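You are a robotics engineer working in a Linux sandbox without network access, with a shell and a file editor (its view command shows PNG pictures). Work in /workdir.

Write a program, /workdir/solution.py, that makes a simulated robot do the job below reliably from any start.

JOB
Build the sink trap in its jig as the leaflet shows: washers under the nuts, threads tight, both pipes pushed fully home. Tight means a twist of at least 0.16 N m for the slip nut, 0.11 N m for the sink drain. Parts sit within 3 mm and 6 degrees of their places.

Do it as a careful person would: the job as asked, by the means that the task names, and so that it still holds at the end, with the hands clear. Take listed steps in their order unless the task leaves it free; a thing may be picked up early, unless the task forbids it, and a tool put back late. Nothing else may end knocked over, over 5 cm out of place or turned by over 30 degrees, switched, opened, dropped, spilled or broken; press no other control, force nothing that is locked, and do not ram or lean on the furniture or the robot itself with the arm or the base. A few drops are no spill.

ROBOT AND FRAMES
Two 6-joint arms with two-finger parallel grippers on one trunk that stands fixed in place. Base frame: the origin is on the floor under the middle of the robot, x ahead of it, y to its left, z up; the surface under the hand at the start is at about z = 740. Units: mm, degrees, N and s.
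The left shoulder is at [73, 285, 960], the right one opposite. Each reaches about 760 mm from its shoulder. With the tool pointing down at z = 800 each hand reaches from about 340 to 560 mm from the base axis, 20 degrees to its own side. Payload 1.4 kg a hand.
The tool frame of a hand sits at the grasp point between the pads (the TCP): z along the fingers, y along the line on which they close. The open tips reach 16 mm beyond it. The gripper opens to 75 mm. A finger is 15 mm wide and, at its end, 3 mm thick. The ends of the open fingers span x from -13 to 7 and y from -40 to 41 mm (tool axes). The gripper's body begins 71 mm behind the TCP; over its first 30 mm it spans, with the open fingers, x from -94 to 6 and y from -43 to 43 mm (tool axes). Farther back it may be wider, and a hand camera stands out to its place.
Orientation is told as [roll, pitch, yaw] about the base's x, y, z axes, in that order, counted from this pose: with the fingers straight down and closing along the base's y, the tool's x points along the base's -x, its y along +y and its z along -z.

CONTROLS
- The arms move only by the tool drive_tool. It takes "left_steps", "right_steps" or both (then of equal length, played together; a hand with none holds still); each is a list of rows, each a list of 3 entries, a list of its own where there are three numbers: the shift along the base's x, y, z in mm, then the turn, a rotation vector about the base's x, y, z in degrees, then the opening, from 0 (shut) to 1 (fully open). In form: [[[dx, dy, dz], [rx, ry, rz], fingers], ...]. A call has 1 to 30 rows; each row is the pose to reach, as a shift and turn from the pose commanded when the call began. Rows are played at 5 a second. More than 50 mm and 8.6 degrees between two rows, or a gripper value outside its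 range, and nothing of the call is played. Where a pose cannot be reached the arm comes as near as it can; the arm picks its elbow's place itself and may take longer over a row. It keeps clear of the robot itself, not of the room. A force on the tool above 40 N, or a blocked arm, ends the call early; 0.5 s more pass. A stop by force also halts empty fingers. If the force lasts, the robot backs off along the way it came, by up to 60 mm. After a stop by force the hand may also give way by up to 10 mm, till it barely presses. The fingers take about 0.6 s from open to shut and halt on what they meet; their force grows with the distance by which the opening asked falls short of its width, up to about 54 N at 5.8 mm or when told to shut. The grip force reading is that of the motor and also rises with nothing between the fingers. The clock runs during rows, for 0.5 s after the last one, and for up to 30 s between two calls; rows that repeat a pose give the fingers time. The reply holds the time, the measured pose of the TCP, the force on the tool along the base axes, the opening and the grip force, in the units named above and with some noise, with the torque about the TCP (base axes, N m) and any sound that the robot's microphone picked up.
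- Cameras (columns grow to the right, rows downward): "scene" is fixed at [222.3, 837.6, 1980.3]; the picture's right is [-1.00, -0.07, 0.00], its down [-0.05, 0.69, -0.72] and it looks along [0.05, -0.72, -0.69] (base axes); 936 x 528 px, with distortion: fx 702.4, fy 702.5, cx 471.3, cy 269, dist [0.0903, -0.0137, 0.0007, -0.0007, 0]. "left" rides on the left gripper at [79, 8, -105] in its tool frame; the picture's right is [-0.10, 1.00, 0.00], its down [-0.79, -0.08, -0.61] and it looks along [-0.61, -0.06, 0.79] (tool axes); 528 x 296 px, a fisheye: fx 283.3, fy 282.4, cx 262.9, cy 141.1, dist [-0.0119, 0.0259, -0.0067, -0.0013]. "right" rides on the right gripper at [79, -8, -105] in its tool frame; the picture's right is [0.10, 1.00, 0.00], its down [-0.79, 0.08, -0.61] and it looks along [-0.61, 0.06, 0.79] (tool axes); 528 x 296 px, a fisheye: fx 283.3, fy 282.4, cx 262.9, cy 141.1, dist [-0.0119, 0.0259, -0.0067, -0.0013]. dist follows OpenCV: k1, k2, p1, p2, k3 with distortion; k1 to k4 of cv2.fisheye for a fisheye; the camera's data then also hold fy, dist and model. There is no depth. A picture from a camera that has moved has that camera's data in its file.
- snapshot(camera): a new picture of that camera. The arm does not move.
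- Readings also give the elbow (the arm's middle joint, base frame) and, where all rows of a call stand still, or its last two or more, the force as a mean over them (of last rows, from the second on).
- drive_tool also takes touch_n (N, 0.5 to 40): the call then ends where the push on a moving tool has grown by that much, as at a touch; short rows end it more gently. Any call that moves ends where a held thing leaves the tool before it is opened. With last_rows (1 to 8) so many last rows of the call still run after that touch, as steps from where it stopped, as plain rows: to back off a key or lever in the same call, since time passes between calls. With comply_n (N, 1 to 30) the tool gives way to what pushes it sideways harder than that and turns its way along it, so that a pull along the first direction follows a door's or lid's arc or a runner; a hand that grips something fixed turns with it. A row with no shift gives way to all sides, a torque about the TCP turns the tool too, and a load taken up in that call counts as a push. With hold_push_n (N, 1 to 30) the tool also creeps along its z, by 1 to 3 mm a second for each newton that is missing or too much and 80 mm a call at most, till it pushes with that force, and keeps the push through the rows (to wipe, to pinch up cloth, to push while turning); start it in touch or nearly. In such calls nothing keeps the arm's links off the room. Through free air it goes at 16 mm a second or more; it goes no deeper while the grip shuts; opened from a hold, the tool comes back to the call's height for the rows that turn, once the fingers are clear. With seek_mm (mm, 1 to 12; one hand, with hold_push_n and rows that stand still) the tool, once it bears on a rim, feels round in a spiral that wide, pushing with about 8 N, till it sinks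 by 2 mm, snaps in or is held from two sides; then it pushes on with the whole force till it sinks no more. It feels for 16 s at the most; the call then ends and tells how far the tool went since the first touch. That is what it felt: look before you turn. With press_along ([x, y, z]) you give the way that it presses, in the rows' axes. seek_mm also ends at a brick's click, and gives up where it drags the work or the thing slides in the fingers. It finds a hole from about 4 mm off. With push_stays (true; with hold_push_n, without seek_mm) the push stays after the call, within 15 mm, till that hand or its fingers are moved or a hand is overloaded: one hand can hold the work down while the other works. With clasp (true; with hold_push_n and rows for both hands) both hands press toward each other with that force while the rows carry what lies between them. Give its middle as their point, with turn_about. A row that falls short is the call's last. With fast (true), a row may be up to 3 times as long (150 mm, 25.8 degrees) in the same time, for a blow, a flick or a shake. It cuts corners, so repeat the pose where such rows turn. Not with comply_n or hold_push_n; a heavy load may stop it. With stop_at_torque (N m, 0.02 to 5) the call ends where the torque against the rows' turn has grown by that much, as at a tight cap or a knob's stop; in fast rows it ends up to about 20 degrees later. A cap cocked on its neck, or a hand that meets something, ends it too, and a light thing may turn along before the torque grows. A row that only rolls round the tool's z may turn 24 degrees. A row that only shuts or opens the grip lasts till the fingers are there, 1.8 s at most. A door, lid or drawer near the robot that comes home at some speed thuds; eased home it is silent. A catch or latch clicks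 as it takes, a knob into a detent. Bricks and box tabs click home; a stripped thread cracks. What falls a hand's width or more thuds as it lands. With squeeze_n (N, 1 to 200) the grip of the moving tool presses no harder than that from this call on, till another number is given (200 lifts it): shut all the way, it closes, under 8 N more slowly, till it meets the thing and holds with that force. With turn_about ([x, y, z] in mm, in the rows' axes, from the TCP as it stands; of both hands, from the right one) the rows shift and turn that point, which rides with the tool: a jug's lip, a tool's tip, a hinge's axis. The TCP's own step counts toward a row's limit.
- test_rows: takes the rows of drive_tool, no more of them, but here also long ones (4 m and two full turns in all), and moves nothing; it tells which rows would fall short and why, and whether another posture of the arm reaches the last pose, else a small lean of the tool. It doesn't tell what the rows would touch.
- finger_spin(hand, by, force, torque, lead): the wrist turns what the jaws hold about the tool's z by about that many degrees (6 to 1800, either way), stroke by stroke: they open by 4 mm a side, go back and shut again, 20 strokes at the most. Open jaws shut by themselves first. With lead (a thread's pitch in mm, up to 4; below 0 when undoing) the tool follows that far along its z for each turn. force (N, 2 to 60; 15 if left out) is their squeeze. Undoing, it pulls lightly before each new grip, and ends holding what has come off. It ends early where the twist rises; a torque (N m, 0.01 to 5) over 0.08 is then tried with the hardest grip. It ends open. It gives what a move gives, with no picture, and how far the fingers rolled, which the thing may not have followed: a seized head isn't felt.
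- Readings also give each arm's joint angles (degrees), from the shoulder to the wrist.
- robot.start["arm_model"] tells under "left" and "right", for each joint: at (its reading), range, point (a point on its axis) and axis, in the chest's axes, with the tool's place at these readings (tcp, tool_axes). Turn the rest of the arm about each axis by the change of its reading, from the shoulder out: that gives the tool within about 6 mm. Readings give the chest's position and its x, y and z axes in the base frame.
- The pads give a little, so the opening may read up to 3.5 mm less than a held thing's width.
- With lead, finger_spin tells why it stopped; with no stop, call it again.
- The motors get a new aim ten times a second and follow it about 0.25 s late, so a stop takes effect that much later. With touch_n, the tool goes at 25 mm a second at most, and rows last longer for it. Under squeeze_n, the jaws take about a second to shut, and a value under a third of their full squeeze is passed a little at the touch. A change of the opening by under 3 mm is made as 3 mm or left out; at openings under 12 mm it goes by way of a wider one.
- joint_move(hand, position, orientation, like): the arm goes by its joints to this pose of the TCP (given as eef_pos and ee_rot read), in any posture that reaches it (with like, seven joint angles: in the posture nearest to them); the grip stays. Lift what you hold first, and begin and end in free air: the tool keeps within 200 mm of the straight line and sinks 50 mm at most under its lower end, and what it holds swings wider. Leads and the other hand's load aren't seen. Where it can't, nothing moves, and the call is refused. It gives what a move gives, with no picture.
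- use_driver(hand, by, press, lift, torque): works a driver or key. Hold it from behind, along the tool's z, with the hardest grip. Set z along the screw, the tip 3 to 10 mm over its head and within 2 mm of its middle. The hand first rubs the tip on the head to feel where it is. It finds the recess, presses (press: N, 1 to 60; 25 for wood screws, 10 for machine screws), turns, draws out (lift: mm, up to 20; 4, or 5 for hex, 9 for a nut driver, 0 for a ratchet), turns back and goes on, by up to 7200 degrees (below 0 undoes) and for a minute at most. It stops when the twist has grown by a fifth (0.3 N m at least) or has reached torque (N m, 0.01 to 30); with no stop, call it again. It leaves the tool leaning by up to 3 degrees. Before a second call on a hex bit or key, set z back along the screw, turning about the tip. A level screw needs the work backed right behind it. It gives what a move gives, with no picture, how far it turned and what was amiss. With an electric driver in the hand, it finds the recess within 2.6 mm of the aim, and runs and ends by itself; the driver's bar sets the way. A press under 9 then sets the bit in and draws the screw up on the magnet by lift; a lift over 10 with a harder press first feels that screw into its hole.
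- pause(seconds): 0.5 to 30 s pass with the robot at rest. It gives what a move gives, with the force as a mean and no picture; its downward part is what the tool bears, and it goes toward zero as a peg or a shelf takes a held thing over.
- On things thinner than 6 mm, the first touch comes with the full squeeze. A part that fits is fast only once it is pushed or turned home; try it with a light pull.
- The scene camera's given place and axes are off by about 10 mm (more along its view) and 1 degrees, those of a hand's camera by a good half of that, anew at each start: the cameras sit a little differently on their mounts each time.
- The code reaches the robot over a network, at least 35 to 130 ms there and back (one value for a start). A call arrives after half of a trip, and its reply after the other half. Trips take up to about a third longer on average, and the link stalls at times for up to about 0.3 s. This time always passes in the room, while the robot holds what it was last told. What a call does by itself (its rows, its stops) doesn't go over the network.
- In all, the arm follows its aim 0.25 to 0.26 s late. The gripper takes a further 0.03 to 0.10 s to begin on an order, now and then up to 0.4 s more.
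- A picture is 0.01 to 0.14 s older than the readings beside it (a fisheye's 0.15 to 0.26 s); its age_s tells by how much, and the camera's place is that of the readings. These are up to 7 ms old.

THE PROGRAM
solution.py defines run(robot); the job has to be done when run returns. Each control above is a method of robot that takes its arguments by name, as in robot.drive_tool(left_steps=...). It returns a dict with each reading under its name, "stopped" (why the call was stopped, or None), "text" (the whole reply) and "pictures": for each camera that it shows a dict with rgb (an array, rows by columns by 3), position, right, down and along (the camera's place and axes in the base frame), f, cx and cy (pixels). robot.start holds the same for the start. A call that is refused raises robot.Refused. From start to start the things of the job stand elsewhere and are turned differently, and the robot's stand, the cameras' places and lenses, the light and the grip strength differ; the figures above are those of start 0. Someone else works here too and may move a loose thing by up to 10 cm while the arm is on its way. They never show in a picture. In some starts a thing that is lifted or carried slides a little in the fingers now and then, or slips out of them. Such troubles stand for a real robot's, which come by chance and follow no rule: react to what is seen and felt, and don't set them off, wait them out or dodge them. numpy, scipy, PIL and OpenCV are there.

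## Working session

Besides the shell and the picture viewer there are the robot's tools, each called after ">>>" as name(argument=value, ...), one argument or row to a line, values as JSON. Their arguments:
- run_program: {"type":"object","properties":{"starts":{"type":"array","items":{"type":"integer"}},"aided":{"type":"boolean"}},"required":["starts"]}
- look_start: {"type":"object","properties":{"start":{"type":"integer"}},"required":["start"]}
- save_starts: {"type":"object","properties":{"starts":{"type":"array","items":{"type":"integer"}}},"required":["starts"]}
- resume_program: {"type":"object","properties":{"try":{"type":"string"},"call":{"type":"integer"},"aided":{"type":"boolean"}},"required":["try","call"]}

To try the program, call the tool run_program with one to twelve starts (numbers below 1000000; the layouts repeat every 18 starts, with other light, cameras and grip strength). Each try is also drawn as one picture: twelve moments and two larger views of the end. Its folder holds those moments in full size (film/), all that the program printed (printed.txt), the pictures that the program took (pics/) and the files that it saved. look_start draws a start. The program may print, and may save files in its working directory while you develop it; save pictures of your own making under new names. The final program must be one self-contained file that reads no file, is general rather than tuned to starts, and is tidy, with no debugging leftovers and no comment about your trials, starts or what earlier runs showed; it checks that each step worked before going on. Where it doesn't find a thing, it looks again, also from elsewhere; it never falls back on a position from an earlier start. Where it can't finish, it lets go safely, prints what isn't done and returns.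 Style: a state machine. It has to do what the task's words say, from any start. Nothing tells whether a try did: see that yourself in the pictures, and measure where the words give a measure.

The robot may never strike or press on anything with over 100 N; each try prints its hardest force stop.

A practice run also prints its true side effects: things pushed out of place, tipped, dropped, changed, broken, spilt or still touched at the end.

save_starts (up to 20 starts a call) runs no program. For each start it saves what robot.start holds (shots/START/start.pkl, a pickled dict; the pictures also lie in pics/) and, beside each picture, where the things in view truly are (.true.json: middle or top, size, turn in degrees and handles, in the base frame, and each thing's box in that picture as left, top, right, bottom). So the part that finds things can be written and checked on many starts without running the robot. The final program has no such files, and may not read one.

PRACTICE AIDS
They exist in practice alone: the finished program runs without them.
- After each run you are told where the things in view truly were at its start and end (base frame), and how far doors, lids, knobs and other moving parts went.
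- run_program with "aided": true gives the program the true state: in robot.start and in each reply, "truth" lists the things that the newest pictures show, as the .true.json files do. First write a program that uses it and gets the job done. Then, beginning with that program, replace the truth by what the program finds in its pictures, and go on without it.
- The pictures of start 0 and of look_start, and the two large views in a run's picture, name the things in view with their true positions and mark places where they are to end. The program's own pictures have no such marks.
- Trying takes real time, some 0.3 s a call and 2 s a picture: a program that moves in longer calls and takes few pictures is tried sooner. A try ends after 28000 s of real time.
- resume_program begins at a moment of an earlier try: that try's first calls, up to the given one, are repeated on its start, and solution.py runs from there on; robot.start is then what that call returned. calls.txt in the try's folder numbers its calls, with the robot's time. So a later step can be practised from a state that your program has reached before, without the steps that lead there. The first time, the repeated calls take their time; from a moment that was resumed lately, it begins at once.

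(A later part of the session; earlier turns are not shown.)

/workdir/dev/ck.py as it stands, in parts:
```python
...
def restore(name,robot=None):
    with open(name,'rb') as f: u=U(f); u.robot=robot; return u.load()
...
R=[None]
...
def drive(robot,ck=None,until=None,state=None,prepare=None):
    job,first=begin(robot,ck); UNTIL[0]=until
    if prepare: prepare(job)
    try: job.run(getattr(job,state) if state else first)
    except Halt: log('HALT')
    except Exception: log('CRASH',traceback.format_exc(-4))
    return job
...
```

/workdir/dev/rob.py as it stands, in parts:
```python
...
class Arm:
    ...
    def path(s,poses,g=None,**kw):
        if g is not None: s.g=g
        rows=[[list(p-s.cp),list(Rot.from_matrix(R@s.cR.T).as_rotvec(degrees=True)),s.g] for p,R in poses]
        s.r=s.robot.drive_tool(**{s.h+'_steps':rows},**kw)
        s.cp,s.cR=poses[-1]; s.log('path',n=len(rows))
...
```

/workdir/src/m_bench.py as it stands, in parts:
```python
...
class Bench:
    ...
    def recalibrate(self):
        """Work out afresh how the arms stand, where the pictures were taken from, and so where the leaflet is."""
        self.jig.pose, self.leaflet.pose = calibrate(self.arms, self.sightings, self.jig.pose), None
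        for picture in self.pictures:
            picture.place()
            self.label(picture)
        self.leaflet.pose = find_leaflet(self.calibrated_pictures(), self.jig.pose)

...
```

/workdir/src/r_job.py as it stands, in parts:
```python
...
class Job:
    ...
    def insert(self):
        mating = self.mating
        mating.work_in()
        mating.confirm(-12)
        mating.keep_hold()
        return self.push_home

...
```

```bash
cd /workdir/dev; sed -n 60,90p ck.py; cat dev_solution.py; grep -n "^1300\|^1301\|^1612\|^1779" ../runs/077_start190/calls.txt | cut -c1-300; sed -n 590,596p ../runs/077_start190/log.txt | cut -c1-260; sed -n 638,641p ../runs/077_start190/log.txt | cut -c1-260;  sed -n 664,667p ../runs/077_start190/log.txt | cut -c1-260
```

```text
        checkpoint(job,state.__name__); log('STATE',state.__name__,job.part.name if job.part else '','t=%.0f cpu=%.0f'%(R[0].last.get('time',0),time.process_time()))
        if until(job,state.__name__): return state
        try: state=state()
        except Trouble as e: log('TROUBLE',e); return None
        except Exception: log('CRASH',traceback.format_exc(-3)); return None

def refresh(job,robot):
    """bring a checkpoint up to the present code"""
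    b=job.bench; new=Job(Proxy(robot)); nb=new.bench
    for o,n in [(job,new),(b,nb)]+list(zip(b.arms,nb.arms)):
        for k,v in n.__dict__.items(): o.__dict__.setdefault(k,v)
    for o in b.parts:
        if 'pose' in o.__dict__: o.local=o.__dict__.pop('pose'); o.was=o.fitted; o.fitted=False
    for o in b.parts:
        if o.__dict__.pop('was',False): o.mark(True,o.local)
    m=dict(zip([nb.jig]+nb.parts,[b.jig]+b.parts))
    for o,n in zip(b.parts,nb.parts):
        for k,v in n.__dict__.items():
            if k not in ('pose','local','fitted') and not (k in KEEP and k in o.__dict__): o.__dict__[k]=m.get(v,v) if isinstance(v,Thing) else v
KEEP=('base','done','fast','last_seen','play')
def n_lag(a,slid):
    with open('lag.txt','a') as f: print(a.side,a.held.weight if a.held else -1,*a.q.round(2),*(a.way*slid),*(a.command-a.q).round(2),file=f)
NOTES.update(lag=n_lag)
def n_mate(m,what):
    a=m.arm; log('  ',what,'depth %.1f side %.1f tilt %.1f'%m.offset(),'F',a.force.round(0),'roll %.1f'%m.bench.parts[0].deviation()[4])
NOTES.update(mate=n_mate,path=lambda a,p,room,slope:slope<.15 and log('  path',a.name,len(p),room,slope))
def fit_state(part):
    return as_nudge(inv(likeness(part,part.goal(),part.pose))@part.pose).round(1)

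def wrench(a,point,way=0.):
    """force and torque that the tool exerts, from the leads"""
import sys; sys.path.insert(0,'/workdir/dev')
from ck import *
def run(robot): drive(robot,until=lambda j,s:R[0].last.get('time',0)>4600)
1300:1300 2576.1 s drive_tool
1301:1301 2578.1 s drive_tool
1612:1612 3255.5 s drive_tool
1779:1779 3636.3 s drive_tool
1298 STATE handle wall flange t=2554 cpu=285
1299   path right 2 15 0.0
1300 STOPPED drive_tool stopped in row 29 (right hand): the arm was blocked; the commanded pose is now the measured one
1300 TROUBLE the right arm was stopped on its way
1300 STATE recover wall flange t=2576 cpu=287
1301 STOPPED drive_tool stopped in row 2 (right hand): the arm was blocked; the commanded pose is now the measured one
1302 STATE plan wall flange t=2580 cpu=287
1609 STATE handle wall flange t=3234 cpu=322
1610   path right 3 15 0.0
1612 STOPPED drive_tool stopped in row 30 (right hand): the arm was blocked; the commanded pose is now the measured one
1612 TROUBLE the right arm was stopped on its way
1777 STATE handle wall flange t=3622 cpu=346
1778   path right 2 22.0 0.12
1779 STOPPED drive_tool stopped in row 30 (right hand): the arm was blocked; the commanded pose is now the measured one
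1779 TROUBLE the right arm was stopped on its way
```

```bash
cd /workdir/dev; grep -n "def drive" -A22 ck.py; cat > ../solution.py <<'E'
import sys; sys.path.insert(0,'/workdir/dev')
from ck import *
def run(robot):
    j0,_=restore(glob.glob('/workdir/runs/077_start190/ck_*_take_stock.pkl')[0]); j0.bench.recalibrate()
    def until(j,s):
        j.bench.leaflet.pose=j0.bench.leaflet.pose
        return s=='bring' or R[0].n>1298+330
    drive(robot,('077_start190',1298),until=until)
E
python t_mock.py 15 9 2>&1 | tail -5
```

```text
125:def drive(robot,ck=None,until=None,state=None,prepare=None):
126-    job,first=begin(robot,ck); UNTIL[0]=until
127-    if prepare: prepare(job)
128-    try: job.run(getattr(job,state) if state else first)
129-    except Halt: log('HALT')
130-    except Exception: log('CRASH',traceback.format_exc(-4))
131-    return job
132-Arm.force=property(lambda a:np.array(R[0].last[a.name+'_contact_force'],float))
The strainer is in place.
The trap is built.
9 sim 1159 cpu 72 609
[2.75 1.5 ] -> [-0.1  1.5]
[-0.45  1.5 ] -> [-0.45 -0.25]
```

>>> resume_program(
  try="077_start190",
  call=1298,
  aided=true,
)

```text
start 190: the program ran to its end; ended at 3400 s after 390 calls; force stops 1, the hardest at 40 N; side effects: none; picture: runs/078_start190/film.png
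truly, at the start (base frame, mm): trap bend middle [386.0, -90.0, 760.0], turned -87.0 degrees; slip washer middle [482.0, -412.0, 767.0], turned -88.0 degrees; slip washer middle [485.0, -482.0, 767.0], turned -88.0 degrees; wall flange middle [413.0, 211.0, 748.0], turned -86.0 degrees; tailpiece gasket middle [489.0, -552.0, 767.0], turned -88.0 degrees; drain strainer middle [396.0, -471.0, 757.0], turned 126.0 degrees; slip nut middle [513.0, 128.0, 750.0], turned -29.0 degrees; slip nut middle [588.0, 303.0, 750.0], turned 65.0 degrees; chrome tailpiece middle [655.0, -520.0, 756.0], turned 147.0 degrees; wall arm middle [464.0, -682.0, 756.0], turned -17.0 degrees; sink drain middle [673.0, -35.0, 759.0], turned -33.0 degrees; peg board middle [521.0, -485.0, 757.0], turned -88.0 degrees
truly, at the end (base frame, mm): trap bend middle [510.0, -225.0, 817.0], turned -90.0 degrees; wall flange middle [694.0, -259.0, 748.0], turned 149.0 degrees; tailpiece gasket middle [525.0, -525.0, 767.0], turned -116.0 degrees; drain strainer middle [396.0, -471.0, 757.0], turned 126.0 degrees; slip nut middle [510.0, -268.0, 858.0], turned 119.0 degrees; slip nut middle [509.0, -189.0, 884.0], turned 116.0 degrees; chrome tailpiece middle [509.0, -191.0, 899.0], turned -49.0 degrees; wall arm middle [501.0, -338.0, 873.0], turned -97.0 degrees; sink drain middle [673.0, -35.0, 759.0], turned -33.0 degrees; peg board middle [585.0, -482.0, 757.0], turned -116.0 degrees
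Trouble: the right arm cannot reach that far.
Trouble: the right arm cannot reach that far.
Trouble: there is no free way for the right arm.
Trouble: the right hand ran into something.
Trouble: the right arm was stopped on its way.
Trouble: the wall flange is not where it should be.
```

```bash
cd /workdir/runs/078_start190; grep -v "still there" log.txt | cut -c1-190 | head -90
```

```text
1298 STATE handle wall flange t=2554 cpu=4
1299   path right 3 15 0.0
1303   spotted wall flange 0.88 [14.9 -1.7 -0.2 -0.3 -0.3 -0.1]
1314 #gauge r flange 0.84/151 drift [-0.  -0.5 -0.3 -0.1  0.1  0. ] flange [ 6.3  0.2 -0.9 -0.3 -0.2 -0. ]
1314 TROUBLE the right arm cannot reach that far
1314 STATE recover wall flange t=2584 cpu=7
1316 STATE plan wall flange t=2589 cpu=7
1316 STATE search wall flange t=2589 cpu=7
1316   path right 2 18 0.04
1418 STOCK board:551,-471,747/0 flang:696,-366,748/0 gaske:521,-539,766/0 drain:694,-15,759/0 strai:428,-463,756/0
1418 STATE plan wall flange t=2803 cpu=14
1418 PLAN wall flange pick r z14 t37 j3=37 o17 above | put r z14 t37 j3=125 o17
1418 STATE handle wall flange t=2803 cpu=16
1419   path right 2 22.0 0.1
1422   spotted wall flange 0.88 [12.8  1.3 -0.7 -0.  -0.1  0.1]
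1423 TROUBLE the right arm cannot reach that far
1423 STATE recover wall flange t=2819 cpu=17
1425 STATE plan wall flange t=2822 cpu=17
1425 STATE search wall flange t=2822 cpu=17
1425 TROUBLE there is no free way for the right arm
1425 STATE recover wall flange t=2822 cpu=18
1427 STATE plan wall flange t=2827 cpu=18
1427 STATE search wall flange t=2827 cpu=18
1427   path right 2 15 0.0
1508 STOCK board:551,-471,747/0 flang:698,-364,748/0 gaske:521,-539,766/0 drain:694,-15,759/0 strai:428,-463,756/0
1508 STATE plan wall flange t=3005 cpu=25
1508 PLAN wall flange pick r z14 t37 j3=35 o17 above | put r z14 t37 j3=125 o17
1508 STATE handle wall flange t=3005 cpu=26
1509   path right 3 18 0.04
1514   spotted wall flange 0.87 [16.5 -3.2 -1.5  0.  -0.1  0.1]
1518 STOPPED drive_tool stopped in row 12 (right hand): the arm was blocked (forearm on something outside); the commanded pose is now the measured one
1518 TROUBLE the right hand ran into something
1518 STATE recover wall flange t=3035 cpu=28
1520 STOPPED drive_tool stopped in row 7 (right hand): the arm was blocked (hand on something outside); the commanded pose is now the measured one
1520 SOUND heard pop
1520 STATE plan wall flange t=3038 cpu=28
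1520 STATE search wall flange t=3038 cpu=28
1521 STOPPED drive_tool stopped in row 1 (right hand): the force on the tool passed its limit at 40 N (the readings are from after the stop); the commanded pose is now the measured one
1521 TROUBLE the right arm was stopped on its way
1521 STATE recover wall flange t=3038 cpu=28
1522 STOPPED drive_tool stopped in row 2 (right hand): the arm was blocked; the commanded pose is now the measured one
1522 STATE plan wall flange t=3040 cpu=28
1522 STATE search wall flange t=3040 cpu=28
1522   path right 2 22.0 0.12
1605 STOCK board:618,-468,747/0 flang:724,-243,748/0 gaske:559,-513,766/0 drain:694,-15,759/0 strai:428,-463,756/0
1605 STATE plan wall flange t=3218 cpu=37
1605 PLAN wall flange None
1605 STATE make_room wall flange t=3218 cpu=37
1605 STATE leave_be wall flange t=3218 cpu=39
1605 STATE choose wall flange t=3218 cpu=39
1605 STATE plan wall flange t=3218 cpu=39
1605 PLAN wall flange None
1605 STATE make_room wall flange t=3218 cpu=39
1605 TROUBLE the wall flange is not where it should be
1605 STATE recover wall flange t=3218 cpu=40
1606 STATE plan wall flange t=3224 cpu=40
1606 STATE search wall flange t=3224 cpu=40
1688 STOCK board:618,-468,747/0 flang:722,-239,748/0 gaske:559,-513,766/0 drain:694,-15,759/0 strai:428,-463,756/0
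1688 STATE plan wall flange t=3400 cpu=47
1688 HALT
```

```bash
cd /workdir/runs; for s in 181 191 185 184; do echo "== $s"; grep -n "TROUBLE\|STOPPED\|SOUND" 077_start$s/log.txt | cut -c1-150; done; echo; grep -n -B12 -A3 "bend is not to be seen" 077_start181/log.txt | cut -c1-170 | head -60
```

```text
== 181
330:719 TROUBLE the trap bend is not to be seen
341:737 TROUBLE the right arm cannot reach that far
370:782 TROUBLE the trap bend is not to be seen
397:831 TROUBLE the trap bend is not to be seen
454:912 STOPPED drive_tool stopped in row 5 (right hand): the arm was blocked; the commanded pose is now the measured one
456:913 SOUND heard snap
533:1044 SOUND heard snap
590:1130 TROUBLE the wall arm is not to be seen
623:1168 TROUBLE the wall flange sticks on its way in
629:1180 TROUBLE the wall flange was held awkwardly
661:1318 TROUBLE the fingers did not get round the wall flange
675:1412 TROUBLE the hand was stopped while reaching for the wall flange
719:1535 TROUBLE the wall flange does not go on
1009:2023 TROUBLE the strainer is not in the trap
1015:2084 TROUBLE the strainer was not found
== 191
25:222 STOPPED drive_tool stopped in row 2 (right hand): the force on the tool passed its limit at 40 N (the readings are from after the stop); the co
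26:222 TROUBLE the right hand ran into something
384:890 TROUBLE the tailpiece lies a little way from where it was
425:947 STOPPED drive_tool stopped in row 4 (left hand): the arm was blocked; the commanded pose is now the measured one
428:949 STOPPED drive_tool stopped in row 7 (left hand): the arm was blocked; the commanded pose is now the measured one
432:952 SOUND heard snap
447:967 TROUBLE the wall arm is not where it should be
516:1138 SOUND heard snap
== 185
353:722 TROUBLE the slip washer does not go in
452:875 TROUBLE the slip washer did not sit right
744:1366 STOPPED drive_tool stopped in row 4 (left hand): the arm was blocked; the commanded pose is now the measured one
747:1368 SOUND heard snap
824:1476 STOPPED drive_tool stopped in row 4 (right hand): the arm was blocked; the commanded pose is now the measured one
826:1477 SOUND heard snap
== 184
218:461 TROUBLE the slip washer did not sit right
388:730 SOUND heard snap
467:860 STOPPED drive_tool stopped in row 6 (right hand): the arm was blocked (hand on something outside); the commanded pose is now the measured one
469:861 STOPPED drive_tool stopped in row 7 (right hand): the arm was blocked (hand on something outside); the commanded pose is now the measured one
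471:862 STOPPED drive_tool stopped in row 8 (right hand): the arm was blocked (hand on something outside); the commanded pose is now the measured one
473:863 STOPPED drive_tool stopped in row 8 (right hand): the arm was blocked (hand on something outside); the commanded pose is now the measured one
476:865 TROUBLE the wall arm does not go home
500:900 SOUND heard snap
580:992 TROUBLE the wall flange sticks on its way in

318-685 STATE bring tailpiece t=1188 cpu=125
319-690 #gauge r jig 0.90/41 bend 1.00/17 washer 0.60/35 washer 0.00/0 nut 0.82/87 nut 0.70/40 tailpiece 0.89/136 drift [ 0.  -0.1  0.   0.2 -0.  -0.2] tailpiece [-0.   0
320-690    look depth -49.9 side 1.3 tilt 0.6 F [ 8.  0. -0.] roll 4.6
321-690 STATE insert tailpiece t=1202 cpu=127
322-692 #gauge r jig 0.89/81 bend 0.70/23 washer 0.00/0 washer 0.80/15 nut 0.83/23 nut 0.53/62 tailpiece 0.85/137 drift [-0.   0.  -0.   0.   0.   0.1] tailpiece [-0.1 -0
323-692    look depth -48.9 side 1.3 tilt 14.1 F [-6. -3. -2.] roll 4.6
324-701 #gauge r jig 0.89/95 bend 0.76/17 washer 0.00/7 washer 0.90/10 nut 0.56/25 nut 0.63/57 tailpiece 0.91/136 drift [-0.1  0.  -0.   0.1  0.   0.1] tailpiece [ 0.1  0
325-701    look depth -52.4 side 3.3 tilt 13.2 F [2. 1. 0.] roll 4.0
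326-710 #gauge r jig 0.88/58 bend 0.81/36 washer 0.00/24 washer 0.00/0 nut 0.20/65 nut 0.27/51 tailpiece 0.94/130 drift [0.1 0.  0.  0.1 0.  0.1] tailpiece [ 0.1  0.  -0.
327-710    look depth -33.6 side 5.8 tilt 13.2 F [5. 2. 1.] roll 4.0
328-719 #gauge r jig 0.86/96 bend 0.81/21 washer 0.00/0 washer 0.00/6 nut 0.09/23 nut 0.45/58 tailpiece 0.90/132 drift [ 0.   0.  -0.1 -0.2  0.  -0. ] tailpiece [-0.3  0.
329-719    look depth -41.3 side 1.5 tilt 14.4 F [4. 1. 0.] roll 4.0
330:719 TROUBLE the trap bend is not to be seen
331-719 STATE recover tailpiece t=1234 cpu=129
332-723 #gauge r tailpiece 0.93/133 drift [0. 0. 0. 0. 0. 0.] tailpiece [-0.1  0.   0.  -0.1  0.  -0.1]
333-723 STATE plan tailpiece t=1238 cpu=130
--
358-766   closed 31.2 32 53.0
359-768 #gauge r tailpiece 0.79/154 drift [0. 0. 0. 0. 0. 0.] tailpiece [-0.6 -0.1  0.8 -0.  -0.1  0.1]
360-768 STATE plan tailpiece t=1317 cpu=139
361-768 PLAN tailpiece place r z57 t56 j3=66 o22
362-768 STATE bring tailpiece t=1317 cpu=139
363-773 #gauge r jig 0.81/129 bend 0.61/18 washer 0.00/6 washer 0.82/33 nut 0.39/72 nut 0.55/93 tailpiece 0.90/152 drift [-0.  -0.1 -0.  -0.2  0.4 -0. ] tailpiece [ 0.8 -
364-773    look depth -50.3 side 3.5 tilt 1.7 F [-0.  0.  2.] roll 5.9
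365-773 STATE insert tailpiece t=1332 cpu=141
366-775 #gauge r jig 0.88/98 bend 0.42/24 washer 0.00/5 washer 0.00/6 nut 0.20/64 nut 0.51/41 tailpiece 0.93/152 drift [ 0.   0.2  0.1 -0.1 -0.1 -0.2] tailpiece [ 0.1 -0.
367-775    look depth -44.7 side 2.6 tilt 14.6 F [-4. -6. -0.] roll 5.2
368-782 #gauge r jig 0.89/97 bend 0.50/34 washer 0.00/3 washer 0.00/9 nut 0.18/61 nut 0.67/46 tailpiece 0.94/150 drift [-0.1  0.1  0.  -0.1  0.1 -0. ] tailpiece [-0.   0.
369-782    look depth -42.7 side 0.6 tilt 15.3 F [-0. -2. -1.] roll 5.3
370:782 TROUBLE the trap bend is not to be seen
371-782 STATE recover tailpiece t=1344 cpu=144
372-786 #gauge r tailpiece 0.92/150 drift [0. 0. 0. 0. 0. 0.] tailpiece [ 0.1  0.1  0.1 -0.1  0.4 -0.2]
373-786 STATE plan tailpiece t=1349 cpu=144
--
385-812   closed 30.8 32 52.4
386-814 #gauge r tailpiece 0.81/173 drift [-0. -0. -0. -0. -0. -0.] tailpiece [ 0.1  0.2  0.3  0.1 -0.  -0.1]
387-814 STATE plan tailpiece t=1401 cpu=152
388-814 PLAN tailpiece place r z53 t63 j3=67 o22
389-814 STATE bring tailpiece t=1401 cpu=153
390-817 #gauge r jig 0.84/88 bend 0.55/22 washer 0.00/2 washer 0.68/34 nut 0.29/68 nut 0.55/92 tailpiece 0.93/176 drift [-0.1  0.1  0.  -0.4  0.3  0.1] tailpiece [ 1.7 -0
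391-817    look depth -52.6 side 6.5 tilt 1.5 F [-0.  0.  1.] roll 5.9
392-817 STATE insert tailpiece t=1410 cpu=154
393-822 #gauge r jig 0.89/54 bend 0.62/34 washer 0.00/3 washer 0.00/0 nut 0.15/65 nut 0.64/14 tailpiece 0.94/175 drift [ 0.   0.1  0.  -0.1  0.  -0.1] tailpiece [ 0.1  0.
394-822    look depth -47.8 side 1.6 tilt 15.0 F [-1. -0. -1.] roll 5.1
395-831 #gauge r jig 0.85/54 bend 0.62/32 washer 0.00/2 washer 0.00/0 nut 0.20/66 nut 0.64/25 tailpiece 0.93/176 drift [-0.   0.1  0.  -0.1  0.  -0.1] tailpiece [ 0.  -0.
396-831    look depth -42.4 side 1.1 tilt 14.6 F [-1. -4. -0.] roll 4.7
397:831 TROUBLE the trap bend is not to be seen
398-831 STATE recover tailpiece t=1426 cpu=157
399-835 #gauge r tailpiece 0.92/174 drift [0. 0. 0. 0. 0. 0.] tailpiece [ 0.1 -0.1 -0.1  0.  -0.   0.1]
400-835 STATE plan tailpiece t=1432 cpu=157
```

```bash
cd /workdir/src; cat q_mate.py
```

```text
# ---------------------------------------------------------------- fitting a part

NEAR_THREAD, JAMMED = -11.5, -4.5  # depths: at which a thread may catch, and short of which a part that no longer turns is not home
STROKES = (30, 50, 70, 90, 120, 150)  # degrees
PROBES = ((0, 0), (0, 0), (1, 0), (-1, 0), (0, 0.7), (0, -0.7), (1.9, 0), (-1.9, 0), (2.9, 0), (-2.9, 0), (4, 0), (-4, 0),
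          (1, 0.7), (-1, -0.7), (1, -0.7), (-1, 0.7))  # mm along and across the line of sight


def wrist_lever(arm, q):
    """How far, horizontally, the fingertips are from the wrist."""
    frames = arm.links.frames(q)
    return np.linalg.norm((frames[-1] - frames[3])[..., :2, 3], axis=-1)


class Mating:
    """A hand that brings the part in it to its place. Depths count along the way in, and are zero at home."""

    def __init__(self, bench, part, move):
        self.bench, self.part, self.move, self.arm = bench, part, move, move.arm
        self.like = move.tool @ inv(move.grip)
        self.gauge, self.near = Gauge(bench, self.arm, part.base), False
        self.aside, self.slant = np.zeros(3), IDENTITY

    def home(self):
        return likeness(self.part, self.part.goal(), self.like)

    def way(self):
        return self.home()[:3, :3] @ self.part.way

    def pose(self):
        return self.arm.tool() @ self.arm.hold

    def mouth(self):
        return apply(self.pose(), self.part.mouth)

    def offset(self):
        """The part's depth, how far it is off to the side, and its tilt."""
        off, way = self.mouth() - apply(self.home(), self.part.mouth) - self.aside, self.way()
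        return off @ way, norm(np.cross(off, way)), angle_between(self.pose()[:3, :3] @ self.part.way, way)

    def tool_at(self, depth):
        """The tool's pose with the part at a depth, set aside and slanted as is wanted at present."""
        home = self.home()
        return shift(depth * self.way() + self.aside) @ about(apply(home, self.part.mouth), self.slant) @ home @ inv(self.arm.hold)

    def aim(self, across, along):
        part = self.part
        return Aim(apply(self.arm.hold, part.mouth), self.way(), across, along, tilt=1.5, spin=8.0 if part.is_round else 1.5)

    def hover(self, depth, across, along):
        return self.arm.settle(self.tool_at(depth), self.aim(across, along))

    def advance(self, depth, force=0.0, step=2.5, across=0.5, along=0.7, patience=2):
        """Work the part in by taps till it is at a depth or goes no farther. Returns the depth reached."""
        arm, aim, idle = self.arm, self.aim(across, along), 0
        deepest = here = self.offset()[0]
        while here < depth - 0.5 and idle < patience:
            miss, point = aim.miss(arm.tool(), self.tool_at(min(depth + along, here + step)))
            stopped = arm.tap(arm.best_change(miss, point, aim.weights), arm.load_for(point, force * self.way()), free=False)
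            checked(stopped, 'fitting the ' + self.part.name)
            here = self.offset()[0]
            idle, deepest = 0 if here > deepest + 0.4 else idle + 1, max(deepest, here)
            note('mate', self, 'advance %.0f' % force)
        return here

    def look(self, touched=False):
        support = self.gauge.look(touched)
        note('mate', self, 'look')
        if is_empty(self.arm) or support[self.part] < 0.3:
            raise Trouble('the %s has slipped' % self.part.name)

    def bring(self):
        bench, arm = self.bench, self.arm
        bench.park(arm.other)
        bench.go(arm, arm.links.joints(self.tool_at(-self.part.run)))
        self.near, arm.heard, arm.other.heard = True, '', ''
        for again in (False, True, True):
            self.look(again)
            if self.gauge.sees_trap():
                return
        raise Trouble('the %s is not to be seen' % self.part.base.name)

    def misses_seal(self):
        """Whether the seal that belongs under the part has gone."""
        seal = self.part.seal
        return self.gauge.in_view.get(seal, 0) > 40 and self.gauge.support[seal] < 0.15

    def line_up(self, across, short=3.0):
        """Bring the part to just short of where it goes in."""
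        if self.offset()[0] < -self.part.entry - short - 6:
            self.hover(-self.part.entry - short - 4, 1.2, 2.5)
            self.look()
        for _ in range(3):
            self.hover(-self.part.entry - short, across, 1.8)
            self.look()
            if self.offset()[1] < 1.4 * across:
                break

    def enter(self, across, least, askew=90.0):
        """Get the part `least` mm into its opening. Whenever the rim stops it or turns it askew, try a little to one side."""
        inside, outward = least - self.part.entry, self.across_view()
        for attempt, (ahead, beside) in enumerate(PROBES):
            self.aside = ahead * outward + beside * np.cross(self.way(), outward)
            self.line_up(across)
            for along in (2.0, 1.0):
                self.advance(inside + 1.5, step=4.0, across=across, along=along)
                self.look(True)
                depth, off, tilt = self.offset()
                if depth > inside and tilt < askew + 0.25 * attempt:
                    return
                if depth > inside or off > 1.6 * across:
                    break
        raise Trouble('the %s does not go in' % self.part.name)

    def across_view(self):
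        """The direction across the way in that leads away from the camera; along it the camera judges worst."""
        ray = self.mouth() - (self.arm.tool() @ self.arm.seat)[:3, 3]
        return unit(ray - ray @ self.way() * self.way())

    def pose_for(self, aside, lead, depth):
        """Set the part aside and slant it, so that the edge toward `lead` goes ahead by as many degrees as that is long."""
        self.aside, self.slant = aside, turn(np.cross(lead, self.way()))
        return self.tool_at(depth)

    def wriggle(self, steps, push):
        """Shake the part through poses, given as for pose_for, of which the last is a straight one."""
        goals, forces = [self.pose_for(*step) for step in steps], [push * self.way()] * len(steps)
        checked(self.arm.shake(goals, self.mouth(), forces), 'fitting the ' + self.part.name)
        self.look(True)

    def hook_on(self, push):
        """Get a ring over the end of a pipe, which leaves it less play than the camera can make out.

        It comes slanted and set aside, so that its leading edge passes outside the pipe. Then it is drawn back till
        that edge lies against the pipe, and righted.
        """
        arm, entry, sides = self.arm, self.part.entry, np.outer((1, -1), self.across_view())
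        Q = arm.links.joints(np.array([self.pose_for(2.5 * side, 12 * side, -entry - 4) for side in sides]))
        room = gaps(arm_balls(arm, Q, hand_balls(arm.side, arm.opening)), self.bench.obstacles(arm))
        side = sides[np.argmin(posture_cost(Q, -90) + 10 * np.maximum(8 - room, 0) - 20 * sides[:, 2])]
        note('log', 'hook', side @ sides[0], side, room, joint_margin(Q))
        self.pose_for(2.5 * side, 12 * side, -entry)
        self.line_up(0.8, 7.0)
        self.advance(0.5 - entry, step=3.0, across=0.8, along=1.0)
        steps = ((2.5, 12, 1), (1, 12, 3), (-1, 11, 4), (-2.5, 8, 5), (-2, 4, 7), (-1, 0, 9), (0, 0, 11))
        self.wriggle([(aside * side, slant * side, depth - entry) for aside, slant, depth in steps], push)

    def all_round(self):
        """Directions all round the way in, with none at the beginning and the end."""
        return np.pad([apply(turn(angle * self.way()), self.across_view()) for angle in range(0, 360, 72)], ((1, 1), (0, 0)))

    def rub_on(self, depth, pushes):
        """Till a ring has come to a depth, rub it round on the rim. Held straight, it takes a thread without jolting the trap."""
        for push in pushes:
            here, forces = self.offset()[0], 2.5 * self.all_round() + push * self.way()
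            if here < depth:
                note('log', 'rub', push)
                goals = [self.pose_for(np.zeros(3), np.zeros(3), here + 4)] * len(forces)
                checked(self.arm.shake(goals, self.mouth(), forces), 'fitting the ' + self.part.name)
                self.look(True)

    def rock_on(self, depth, push, slants):
        """Till a ring has come to a depth, rock it round and round, so that it slips off the rim that it may sit on."""
        for slant in slants:
            here = self.offset()[0]
            if here < depth:
                note('log', 'rock', slant)
                self.wriggle([(-0.3 * slant * side, slant * side, here + 4) for side in self.all_round()], push)
        return self.offset()[0] > depth

    def slide(self, depth):
        """Move a ring along the pipe that it is on, without drawing it toward the pipe's middle."""
        off = self.mouth() - apply(self.home(), self.part.mouth)
        self.aside = off - off @ self.way() * self.way()
        self.advance(depth, across=0.8, patience=3)
        self.look(True)

    def work_in(self):
        """Get a pipe through nut and washer, which leave it less play than the camera can make out.

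        It is set down leaning outward, so that one edge dips into the nut, and is then rubbed outward till that edge
        meets the wall of the hole. Under its push the bend rolls outward to its stop, and stays there.
        Where the pipe sticks, it is rubbed and rocked to and fro, in both directions by turns.
        """
        arm, bend, side = self.arm, self.part.base, np.sign(self.part.place[0, 3])
        outward, sideways = side * bend.goal()[:3, 0], side * bend.goal()[:3, 1]
        self.aside, self.slant = -2.5 * outward, turn((ROLL + 5 - side * bend.deviation()[4]) * sideways)
        self.line_up(1.0, 6.0)
        if not self.gauge.sees_trap():
            raise Trouble('the %s is not to be seen' % bend.name)
        for force in (0.0, 1.0, 2.0):
            if self.advance(3 - self.part.entry, force, step=4.0, across=1.0, along=1.5) > 1 - self.part.entry:
                break
        self.confirm(-3 - self.part.entry)
        self.aside, depth, idle = np.zeros(3), self.offset()[0], 0
        while depth < -5 and idle < 6:
            lean = np.interp(depth, (-32, -26, -20), (5, 2.5, -1.5)) * sideways
            rolled = about(apply(bend.pose, bend.pivot), turn((ROLL - side * bend.deviation()[4]) * sideways))
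            rubs = np.outer((0, 2, 4, 4, 0), (depth < -21) * outward)
            if idle:
                rubs = np.outer((-2, -4, -1, 2, 4, 1, 0), outward if idle % 2 else sideways)
            goals = []
            for rub in rubs:
                self.slant = turn(lean + 0.6 * (idle > 0) * np.cross(UP, rub))
                goals.append(rolled @ self.tool_at(depth + 8))
            checked(arm.shake(goals, self.mouth(), rubs + (3 + idle) * self.way()), 'fitting the ' + self.part.name)
            note('log', 'shaken', idle)
            self.confirm()
            depth, idle = self.offset()[0], 0 if self.offset()[0] > depth + 2 else idle + 1
        self.slant = IDENTITY

    def confirm(self, depth=-np.inf):
        self.look(True)
        if self.offset()[1] > 9.5:
            raise Trouble('the %s has missed its place' % self.part.name)
        if self.offset()[0] < depth:
            raise Trouble('the %s sticks on its way in' % self.part.name)

    def back_out(self):
        """Draw the part away again, unless it may have caught its thread and would take the trap along."""
        if not self.near or self.arm.held is not self.part:
            return
        if self.part.how == SCREWED_ON and self.offset()[0] > NEAR_THREAD and self.offset()[1] < 5:
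            self.keep_hold()
        else:
            self.arm.glide(shift(min(-self.part.run - self.offset()[0], 0) * self.way()) @ self.arm.tool(), pace=6)

    def keep_hold(self):
        """Count the part as standing in the trap, with the hand still on it."""
        self.arm.relax()
        self.part.mark(True, spun(shift(self.offset()[0] * self.way()) @ self.home(), self.pose()))
        self.arm.held = None

    def release(self):
        """Let go, and watch where the part comes to rest."""
        arm, part = self.arm, self.part
        arm.relax()
        part.mark(True, self.pose())
        arm.grip(self.move.opening)
        arm.held = None
        gauge = Gauge(self.bench, arm, part, DROPPED)
        for distance in (15.0, BACK_OFF - 15.0):
            checked(arm.glide(drawn_back(arm.tool(), distance)), 'leaving the ' + part.name)
            gauge.look()
        note('released', self, gauge.support[part])


class Grasp:
    """A hand at a part that is already in the trap. Spins are degrees about the part's axis, counted from `grip`."""
    PLAY = 13.0
    FIRM, TIGHT = 0.24, 0.36  # N m, as read with the friction of the joints

    def __init__(self, bench, part, arm, grip, width, stroke=0.0):
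        self.bench, self.part, self.arm, self.grip, self.width, self.stroke = bench, part, arm, grip, width, stroke
        self.bend, self.gauge = bench.parts[0], Gauge(bench, arm, part)

    @classmethod
    def best(cls, bench, part, strokes=(0,), closing=(0, 0, 0), to_put_back=False):
        """The grasp with which a hand can most easily bear down on the part, and turn it by one of the strokes.

        If a direction is given, the fingers are to close along that.
        """
        options, pads = [], apply(part.grips, [PAD])[:, 0]
        for arm in bench.arms:
            obstacles = bench.obstacles(arm, part, as_parked=True)
            tools = part.pose @ part.spins @ part.grips[:, None]
            Q = arm.links.joints(tools)
            costs = posture_cost(Q, 8) + 0.02 * travel(arm.q, Q) + 0.15 * wrist_lever(arm, Q) + bench.distaste(arm, Q)
            costs += 4 * np.maximum(6 - joint_margin(arm.links.joints(drawn_back(tools))), 0)
            costs += (part.grip_costs + 2 * np.hypot(pads[:, 0], pads[:, 1]))[:, None]
            costs += 300 * np.linalg.norm(np.cross(tools[..., :3, 1], closing), axis=-1)
            if to_put_back:
                costs += np.minimum(posture_cost(arm.links.joints(part.goal() @ part.spins @ part.grips[:, None])).min(1), 500)[:, None]
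            for g in np.flatnonzero(np.isfinite(costs).any(1)):
                reached = np.isfinite(costs[g])
                room = gaps(arm_balls(arm, Q[g, reached], hand_balls(arm.side, part.widths[g] + cls.PLAY)), obstacles)
                costs[g, reached] += np.where(room > 2.0, 4 * np.maximum(7 - room, 0), np.inf)
            for stroke in strokes:
                worst = np.max([np.roll(costs, k, 1) for k in range(stroke // 10 + 1)], 0) + 3000 / max(stroke, 10)
                g, s = np.unravel_index(np.argmin(worst), worst.shape)
                options.append((worst[g, s], arm, part.spins[s] @ part.grips[g], part.widths[g], stroke))
        cost, *grasp = min(options, key=lambda option: option[0])
        note('log', 'grasp', cost, grasp[0].name, angle_between((part.pose @ grasp[1])[:3, 2], -UP), *grasp[2:])
        if np.isinf(cost):
            raise Trouble('there is no room to take hold of the ' + part.name)
        return cls(bench, part, *grasp)

    def tool_at(self, spin=0.0):
        return self.part.pose @ rot_z(spin) @ self.grip

    def swing_to(self, spin, force=None):
        checked(self.arm.glide(self.tool_at(spin), 16.0, inv(self.grip)[:3, 3], force), 'turning the ' + self.part.name)

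    def come(self):
        """Bring the open hand round the part: straight, if it is close by and nothing is in the way."""
        bench, arm = self.bench, self.arm
        for hand in bench.arms:
            if self.part.distance(apply(hand.tool(), [PAD]))[0] < 35:
                hand.grip(min(hand.opening + self.PLAY, FULL_OPENING))
                way = arm.links.joints(np.array([blend(hand.tool(), self.tool_at(), share) for share in np.linspace(0.2, 1, 8)]))
                balls = arm_balls(arm, way, hand_balls(arm.side, self.width + self.PLAY))
                if hand is arm and joint_margin(way).min() > 2 and gaps(balls, bench.obstacles(arm)).min() > 1.0:
                    return
                checked(hand.glide(drawn_back(hand.tool())), 'leaving the ' + self.part.name)
        bench.park(arm.other)
        stand_off(bench, Move('hold', arm, self.tool_at(), opening=self.width + self.PLAY))
        self.gauge.look(True)
        checked(arm.glide(drawn_back(self.tool_at(), 20)), 'reaching for the ' + self.part.name)
        arm.settle(drawn_back(self.tool_at(), 20), Aim(PAD, arm.tool()[:3, 2], across=2.5, along=4.0, tilt=3.0))
        self.gauge.look()

    def take_hold(self, squeeze, spin=0.0):
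        arm = self.arm
        arm.grip(self.width + self.PLAY)
        self.swing_to(spin)
        if self.gauge.look(True)[self.part] < 0.3 and self.part in self.gauge.in_view:
            raise Trouble('the %s is not to be seen between the fingers' % self.part.name)
        arm.settle(self.tool_at(spin), Aim(PAD, across=2.5, along=2.0, tilt=3.0, spin=10.0 if self.part.is_round else 2.0), tries=5)
        arm.grip(0.0, squeeze)
        if not max(self.width - 7, 1.5) < arm.opening < self.width + 4:
            raise Trouble('the fingers did not close on the ' + self.part.name)

    def turn(self, stroke, squeeze, push):
        """Make one stroke down the thread. Returns the twist that it took."""
        self.take_hold(squeeze)
        for spin in np.linspace(0, -stroke, (stroke + 49) // 50 + 1)[1:]:
            self.swing_to(spin, -push * UP)
            twist = self.arm.torque[2]
            note('log', 'stroke', spin, 'depth', self.part.misfit()[0], 'twist', self.arm.torque[2], 'w', self.arm.opening)
            if twist > self.FIRM:
                break
        self.arm.relax()
        return twist

    def screw_down(self):
        """Turn the part, with a squeeze under which the fingers slip on a tight one. Returns whether it has got tight."""
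        twists = self.part.twists
        for turned in range(0, 1700 + 4 * self.stroke, self.stroke):
            firm = [twist for twist in twists[-4:] if twist > self.FIRM]
            if len(firm) == 4 or (len(firm) > 1 and max(firm) > self.TIGHT):
                return True
            if firm:
                twists.append(self.turn(20, 17.0 * 1.3 ** (len(firm) - 1), 0.0))
            else:
                twists.append(self.turn(self.stroke, 17.0, 2.5 * (turned < 500 or self.part.misfit()[0] < -4)))
        return False

    def screw_off(self):
        """Undo all strokes that were made, and one more. The fingers stay shut on the part."""
        for _ in range(len(self.part.twists) + 1):
            self.take_hold(35.0, -self.stroke)
            self.swing_to(0.0)
            self.arm.relax()
            note('log', 'undone', self.part.misfit()[0])
        self.look()

    def watch_roll(self):
        """The bend rolls in the jig when the hand moves what is fixed to it; work out how far it has."""
        centre, axis = apply(self.bend.pose, self.bend.pivot), self.bench.jig.pose[:3, 1]
        levers = [apply(tool, PAD) - centre for tool in (self.tool_at(), self.arm.tool())]
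        self.bend.pose = about(centre, swing(*(levers if self.part.is_round else np.cross(levers, axis)))) @ self.bend.pose
        self.look()

    def look(self):
        """Look at the part while the fingers are shut on it."""
        self.gauge.look(True)
        self.grip = inv(self.part.pose) @ self.arm.tool()

    def align(self):
        """Turn the part about its axis till it points the right way, with more twist whenever it hardly follows."""
        arm, part, twist, before = self.arm, self.part, 0.0, np.inf
        for _ in range(8):
            spin = as_nudge(inv(part.place) @ part.local)[5]
            note('log', 'spin', spin)
            if abs(spin) < 0.8:
                break
            twist, before = twist + 0.14 * (spin / before > 0.75), spin
            if twist and abs(spin) < 5:
                arm.play(np.linspace(arm.command, arm.pressing(part.pose[:3, 3], 0 * UP, -np.sign(spin) * twist * UP), 3)[1:])
                arm.relax()
            else:
                arm.settle(self.tool_at(-spin), Aim(inv(self.grip)[:3, 3], across=1.0, along=2.0, tilt=2.0, spin=0.6), tries=4)
            part.pose = spun(part.pose, arm.tool() @ inv(self.grip))
            self.watch_roll()

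    def push(self):
        """Push the part down ever harder, the hardest pushes only briefly. Returns whether it has snapped home."""
        arm, part = self.arm, self.part
        for force in np.arange(4.0, 41.0, 4.0):
            snapped = any('snap' in hand.heard for hand in self.bench.arms)
            command = arm.pressing(apply(part.pose, 15 * UP), -force * part.pose[:3, 2])
            if arm.can_keep(command):
                arm.play(np.linspace(arm.command, command, 4)[1:])
            elif not snapped:
                arm.play([command, command, arm.command], rest=0)
            note('log', 'push', force, arm.can_keep(command), arm.force.round(0), arm.torque, part.misfit()[0], difference(self.tool_at(), arm.tool()).round(1))
            if snapped:
                break
            if force in (8.0, 16.0):
                self.watch_roll()
        arm.relax(rows=5)
        if any('snap' in hand.heard for hand in self.bench.arms):
            part.make_fast()
        self.watch_roll()
        return part.fast

    def straighten(self):
        """Stand the trap upright in the jig."""
        arm, bend = self.arm, self.bend
        for _ in range(4):
            righting = np.cross(UP, self.bench.jig.pose[:3, :2] @ self.bench.righting())
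            note('log', 'roll', righting @ self.bench.jig.pose[:3, :2])
            if norm(righting if self.part.is_round else righting @ self.bench.jig.pose[:3, 1]) < 0.6:
                break
            goal = about(apply(bend.pose, bend.pivot), turn(righting)) @ arm.tool()
            arm.settle(goal, Aim(PAD, across=0.8, along=1.0, tilt=2.0), tries=5)
            self.watch_roll()

    def shove(self, lean):
        """Tip the trap with one open finger, toward a direction by as many degrees as that is long.

        The wrist would give way first, so the push is raised whenever a tap gets the hand hardly any farther.
        """
        arm, way, centre = self.arm, unit(lean), apply(self.bend.pose, self.bend.pivot)
        self.swing_to(0.0)
        self.gauge.look()
        tipping = about(centre, turn(np.cross(UP, lean)))
        goal = shift((arm.opening - self.width) / 2 * way) @ tipping @ self.tool_at()
        aim, force, before = Aim(PAD, way, across=2.0, along=0.6), 0.0, np.inf
        while force < 3.0:
            miss, point = aim.miss(arm.tool(), goal)
            left = miss[:3] @ way
            note('log', 'shove', left, force, miss.round(1))
            if left < 0.5:
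                break
            force, before = force + 0.25 * (before - left < 0.3 * min(left, 4.0)), min(before, left)
            miss[:3] -= max(left - 4.0, 0) * way
            checked(arm.tap(arm.best_change(miss, point, aim.weights), arm.load_for(point, force * way), free=False), 'righting the trap')
        arm.relax()
        self.bend.pose = tipping @ self.bend.pose
        checked(arm.glide(shift(-5 * way) @ arm.tool()), 'leaving the ' + self.part.name)

    def slide(self, distance):
        """Move the part along its way in."""
        arm, part = self.arm, self.part
        way, before = part.pose[:3, :3] @ part.way, apply(arm.tool(), PAD)
        arm.settle(shift(distance * way) @ arm.tool(), Aim(PAD, way, across=1.0, along=0.4, tilt=2.0))
        part.pose = shift((apply(arm.tool(), PAD) - before) @ way * way) @ part.pose
        note('log', 'slid', distance, (apply(arm.tool(), PAD) - before) @ way)

    def take_out(self):
        """Count the part as being in the hand again, and draw it out of the trap."""
        arm, part = self.arm, self.part
        away = -(part.run + part.misfit()[0]) * part.goal()[:3, :3] @ part.way
        part.mark(False, part.pose)
        part.twists = []
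        arm.held, arm.hold, arm.width = part, inv(arm.tool()) @ part.pose, self.width
        checked(arm.glide(shift(away) @ arm.tool(), pace=6), 'taking out the ' + part.name)

    def let_go(self):
        self.arm.grip(self.width + self.PLAY)
        checked(self.arm.glide(drawn_back(self.arm.tool())), 'leaving the ' + self.part.name)
        self.gauge.look(True)


def take_grasp(bench, part, squeeze, to_put_back=False):
    grasp = Grasp.best(bench, part, to_put_back=to_put_back)
    grasp.come()
    grasp.take_hold(squeeze)
    grasp.look()
    return grasp


def watch(bench, part, doubt):
    """Look at a fitted part till it has been seen from two sides. Returns the share of the views that showed it."""
    if not part.could_be_there():
        part.local = likeness(part, part.place, part.local)
    eyes, seen, local = [], 0, part.local
    for _ in range(4):
        arm = bench.aim_at(part.middle, eyes, max(170.0, 2.7 * part.shape.radius))
        if arm is not None:
            eyes.append((arm.tool() @ arm.seat)[:3, 3])
            if Gauge(bench, arm, part, doubt * 0.6 ** seen).look()[part] > 0.45 and part.could_be_there():
                seen, local = seen + 1, part.local
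            note('watched', part, seen)
            part.local = local
        if seen == 2:
            break
    return seen / max(len(eyes), 1)


def find_askew(bench, part):
    """Look for a ring that may lie at any slant in its place, or stand on edge. Returns whether it was found there."""
    def match(pose):
        return sum(silhouette_match(p, part, inv(p.pose) @ pose, in_camera(p, others), 8.0)[0] for p in pictures)

    place, others = apply(part.goal(), part.shape.middle), [other for other in bench.parts if other.fitted and not other.is_soft]
    pictures = bench.look_at(place, 3)
    guesses = [shift(place + 4 * UP) @ rot_z(yaw) @ rot_x(tilt) @ shift(-part.shape.middle)
               for tilt in range(5, 90, 10) for yaw in range(0, 360, 15)]
    score, pose = max((bench.judge(part, guess, pictures, 8.0) for guess in sorted(guesses, key=match)[-4:]), key=lambda one: one[0])
    note('log', 'askew', score, angle_between(pose[:3, 2], UP), heading(pose[:3, 2]))
    if score > 0.5:
        part.pose = pose
    return score > 0.5


def watch_flange(bench, flange):
    """Find where on its pipe the flange hangs, from views square to the pipe. Returns whether it was to be seen."""
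    pipe, depths = flange.base, np.arange(-36, 40, 0.4)
    places, eyes, matches = flange.place @ shift([-FLANGE_PLAY, 0, 0] + np.outer(depths, flange.way)), [], []
    flange.local = places[np.argmin(np.abs(depths - flange.misfit()[0]))]
    for _ in range(5):
        arm = bench.aim_at(apply(flange.goal(), flange.shape.middle), eyes, square_to=flange.goal()[:3, 2])
        if arm is None:
            continue
        eyes.append((arm.tool() @ arm.seat)[:3, 3])
        gauge = Gauge(bench, arm, flange, DROPPED)
        if gauge.look(True)[pipe] < 0.45:
            continue
        seen = inv(arm.tool() @ arm.seat) @ pipe.pose
        outlines = [Outline(gauge.picture, FLANGE, seen @ place, [(WALL_ARM, seen)]) for place in places]
        if np.median([outline.count for outline in outlines]) > 40:
            matches.append([outline.match_at(seen @ place, np.zeros((1, 2)))[0] * (outline.count > 20)
                            for outline, place in zip(outlines, places)])
            match = np.mean(matches, 0)
            best = np.argmax(match)
            flange.local = places[best]
            note('log', 'flange', depths[np.argmax(matches[-1])], depths[best], match[best], match[np.abs(depths - depths[best]) > 3].max())
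            note('watched', flange, len(matches))
            if len(matches) > 1 and match[best] > max(0.45, match[np.abs(depths - depths[best]) > 3].max() + 0.1):
                return True
    if matches:
        flange.local = places[best]
    return bool(matches) and match[best] > 0.45
```

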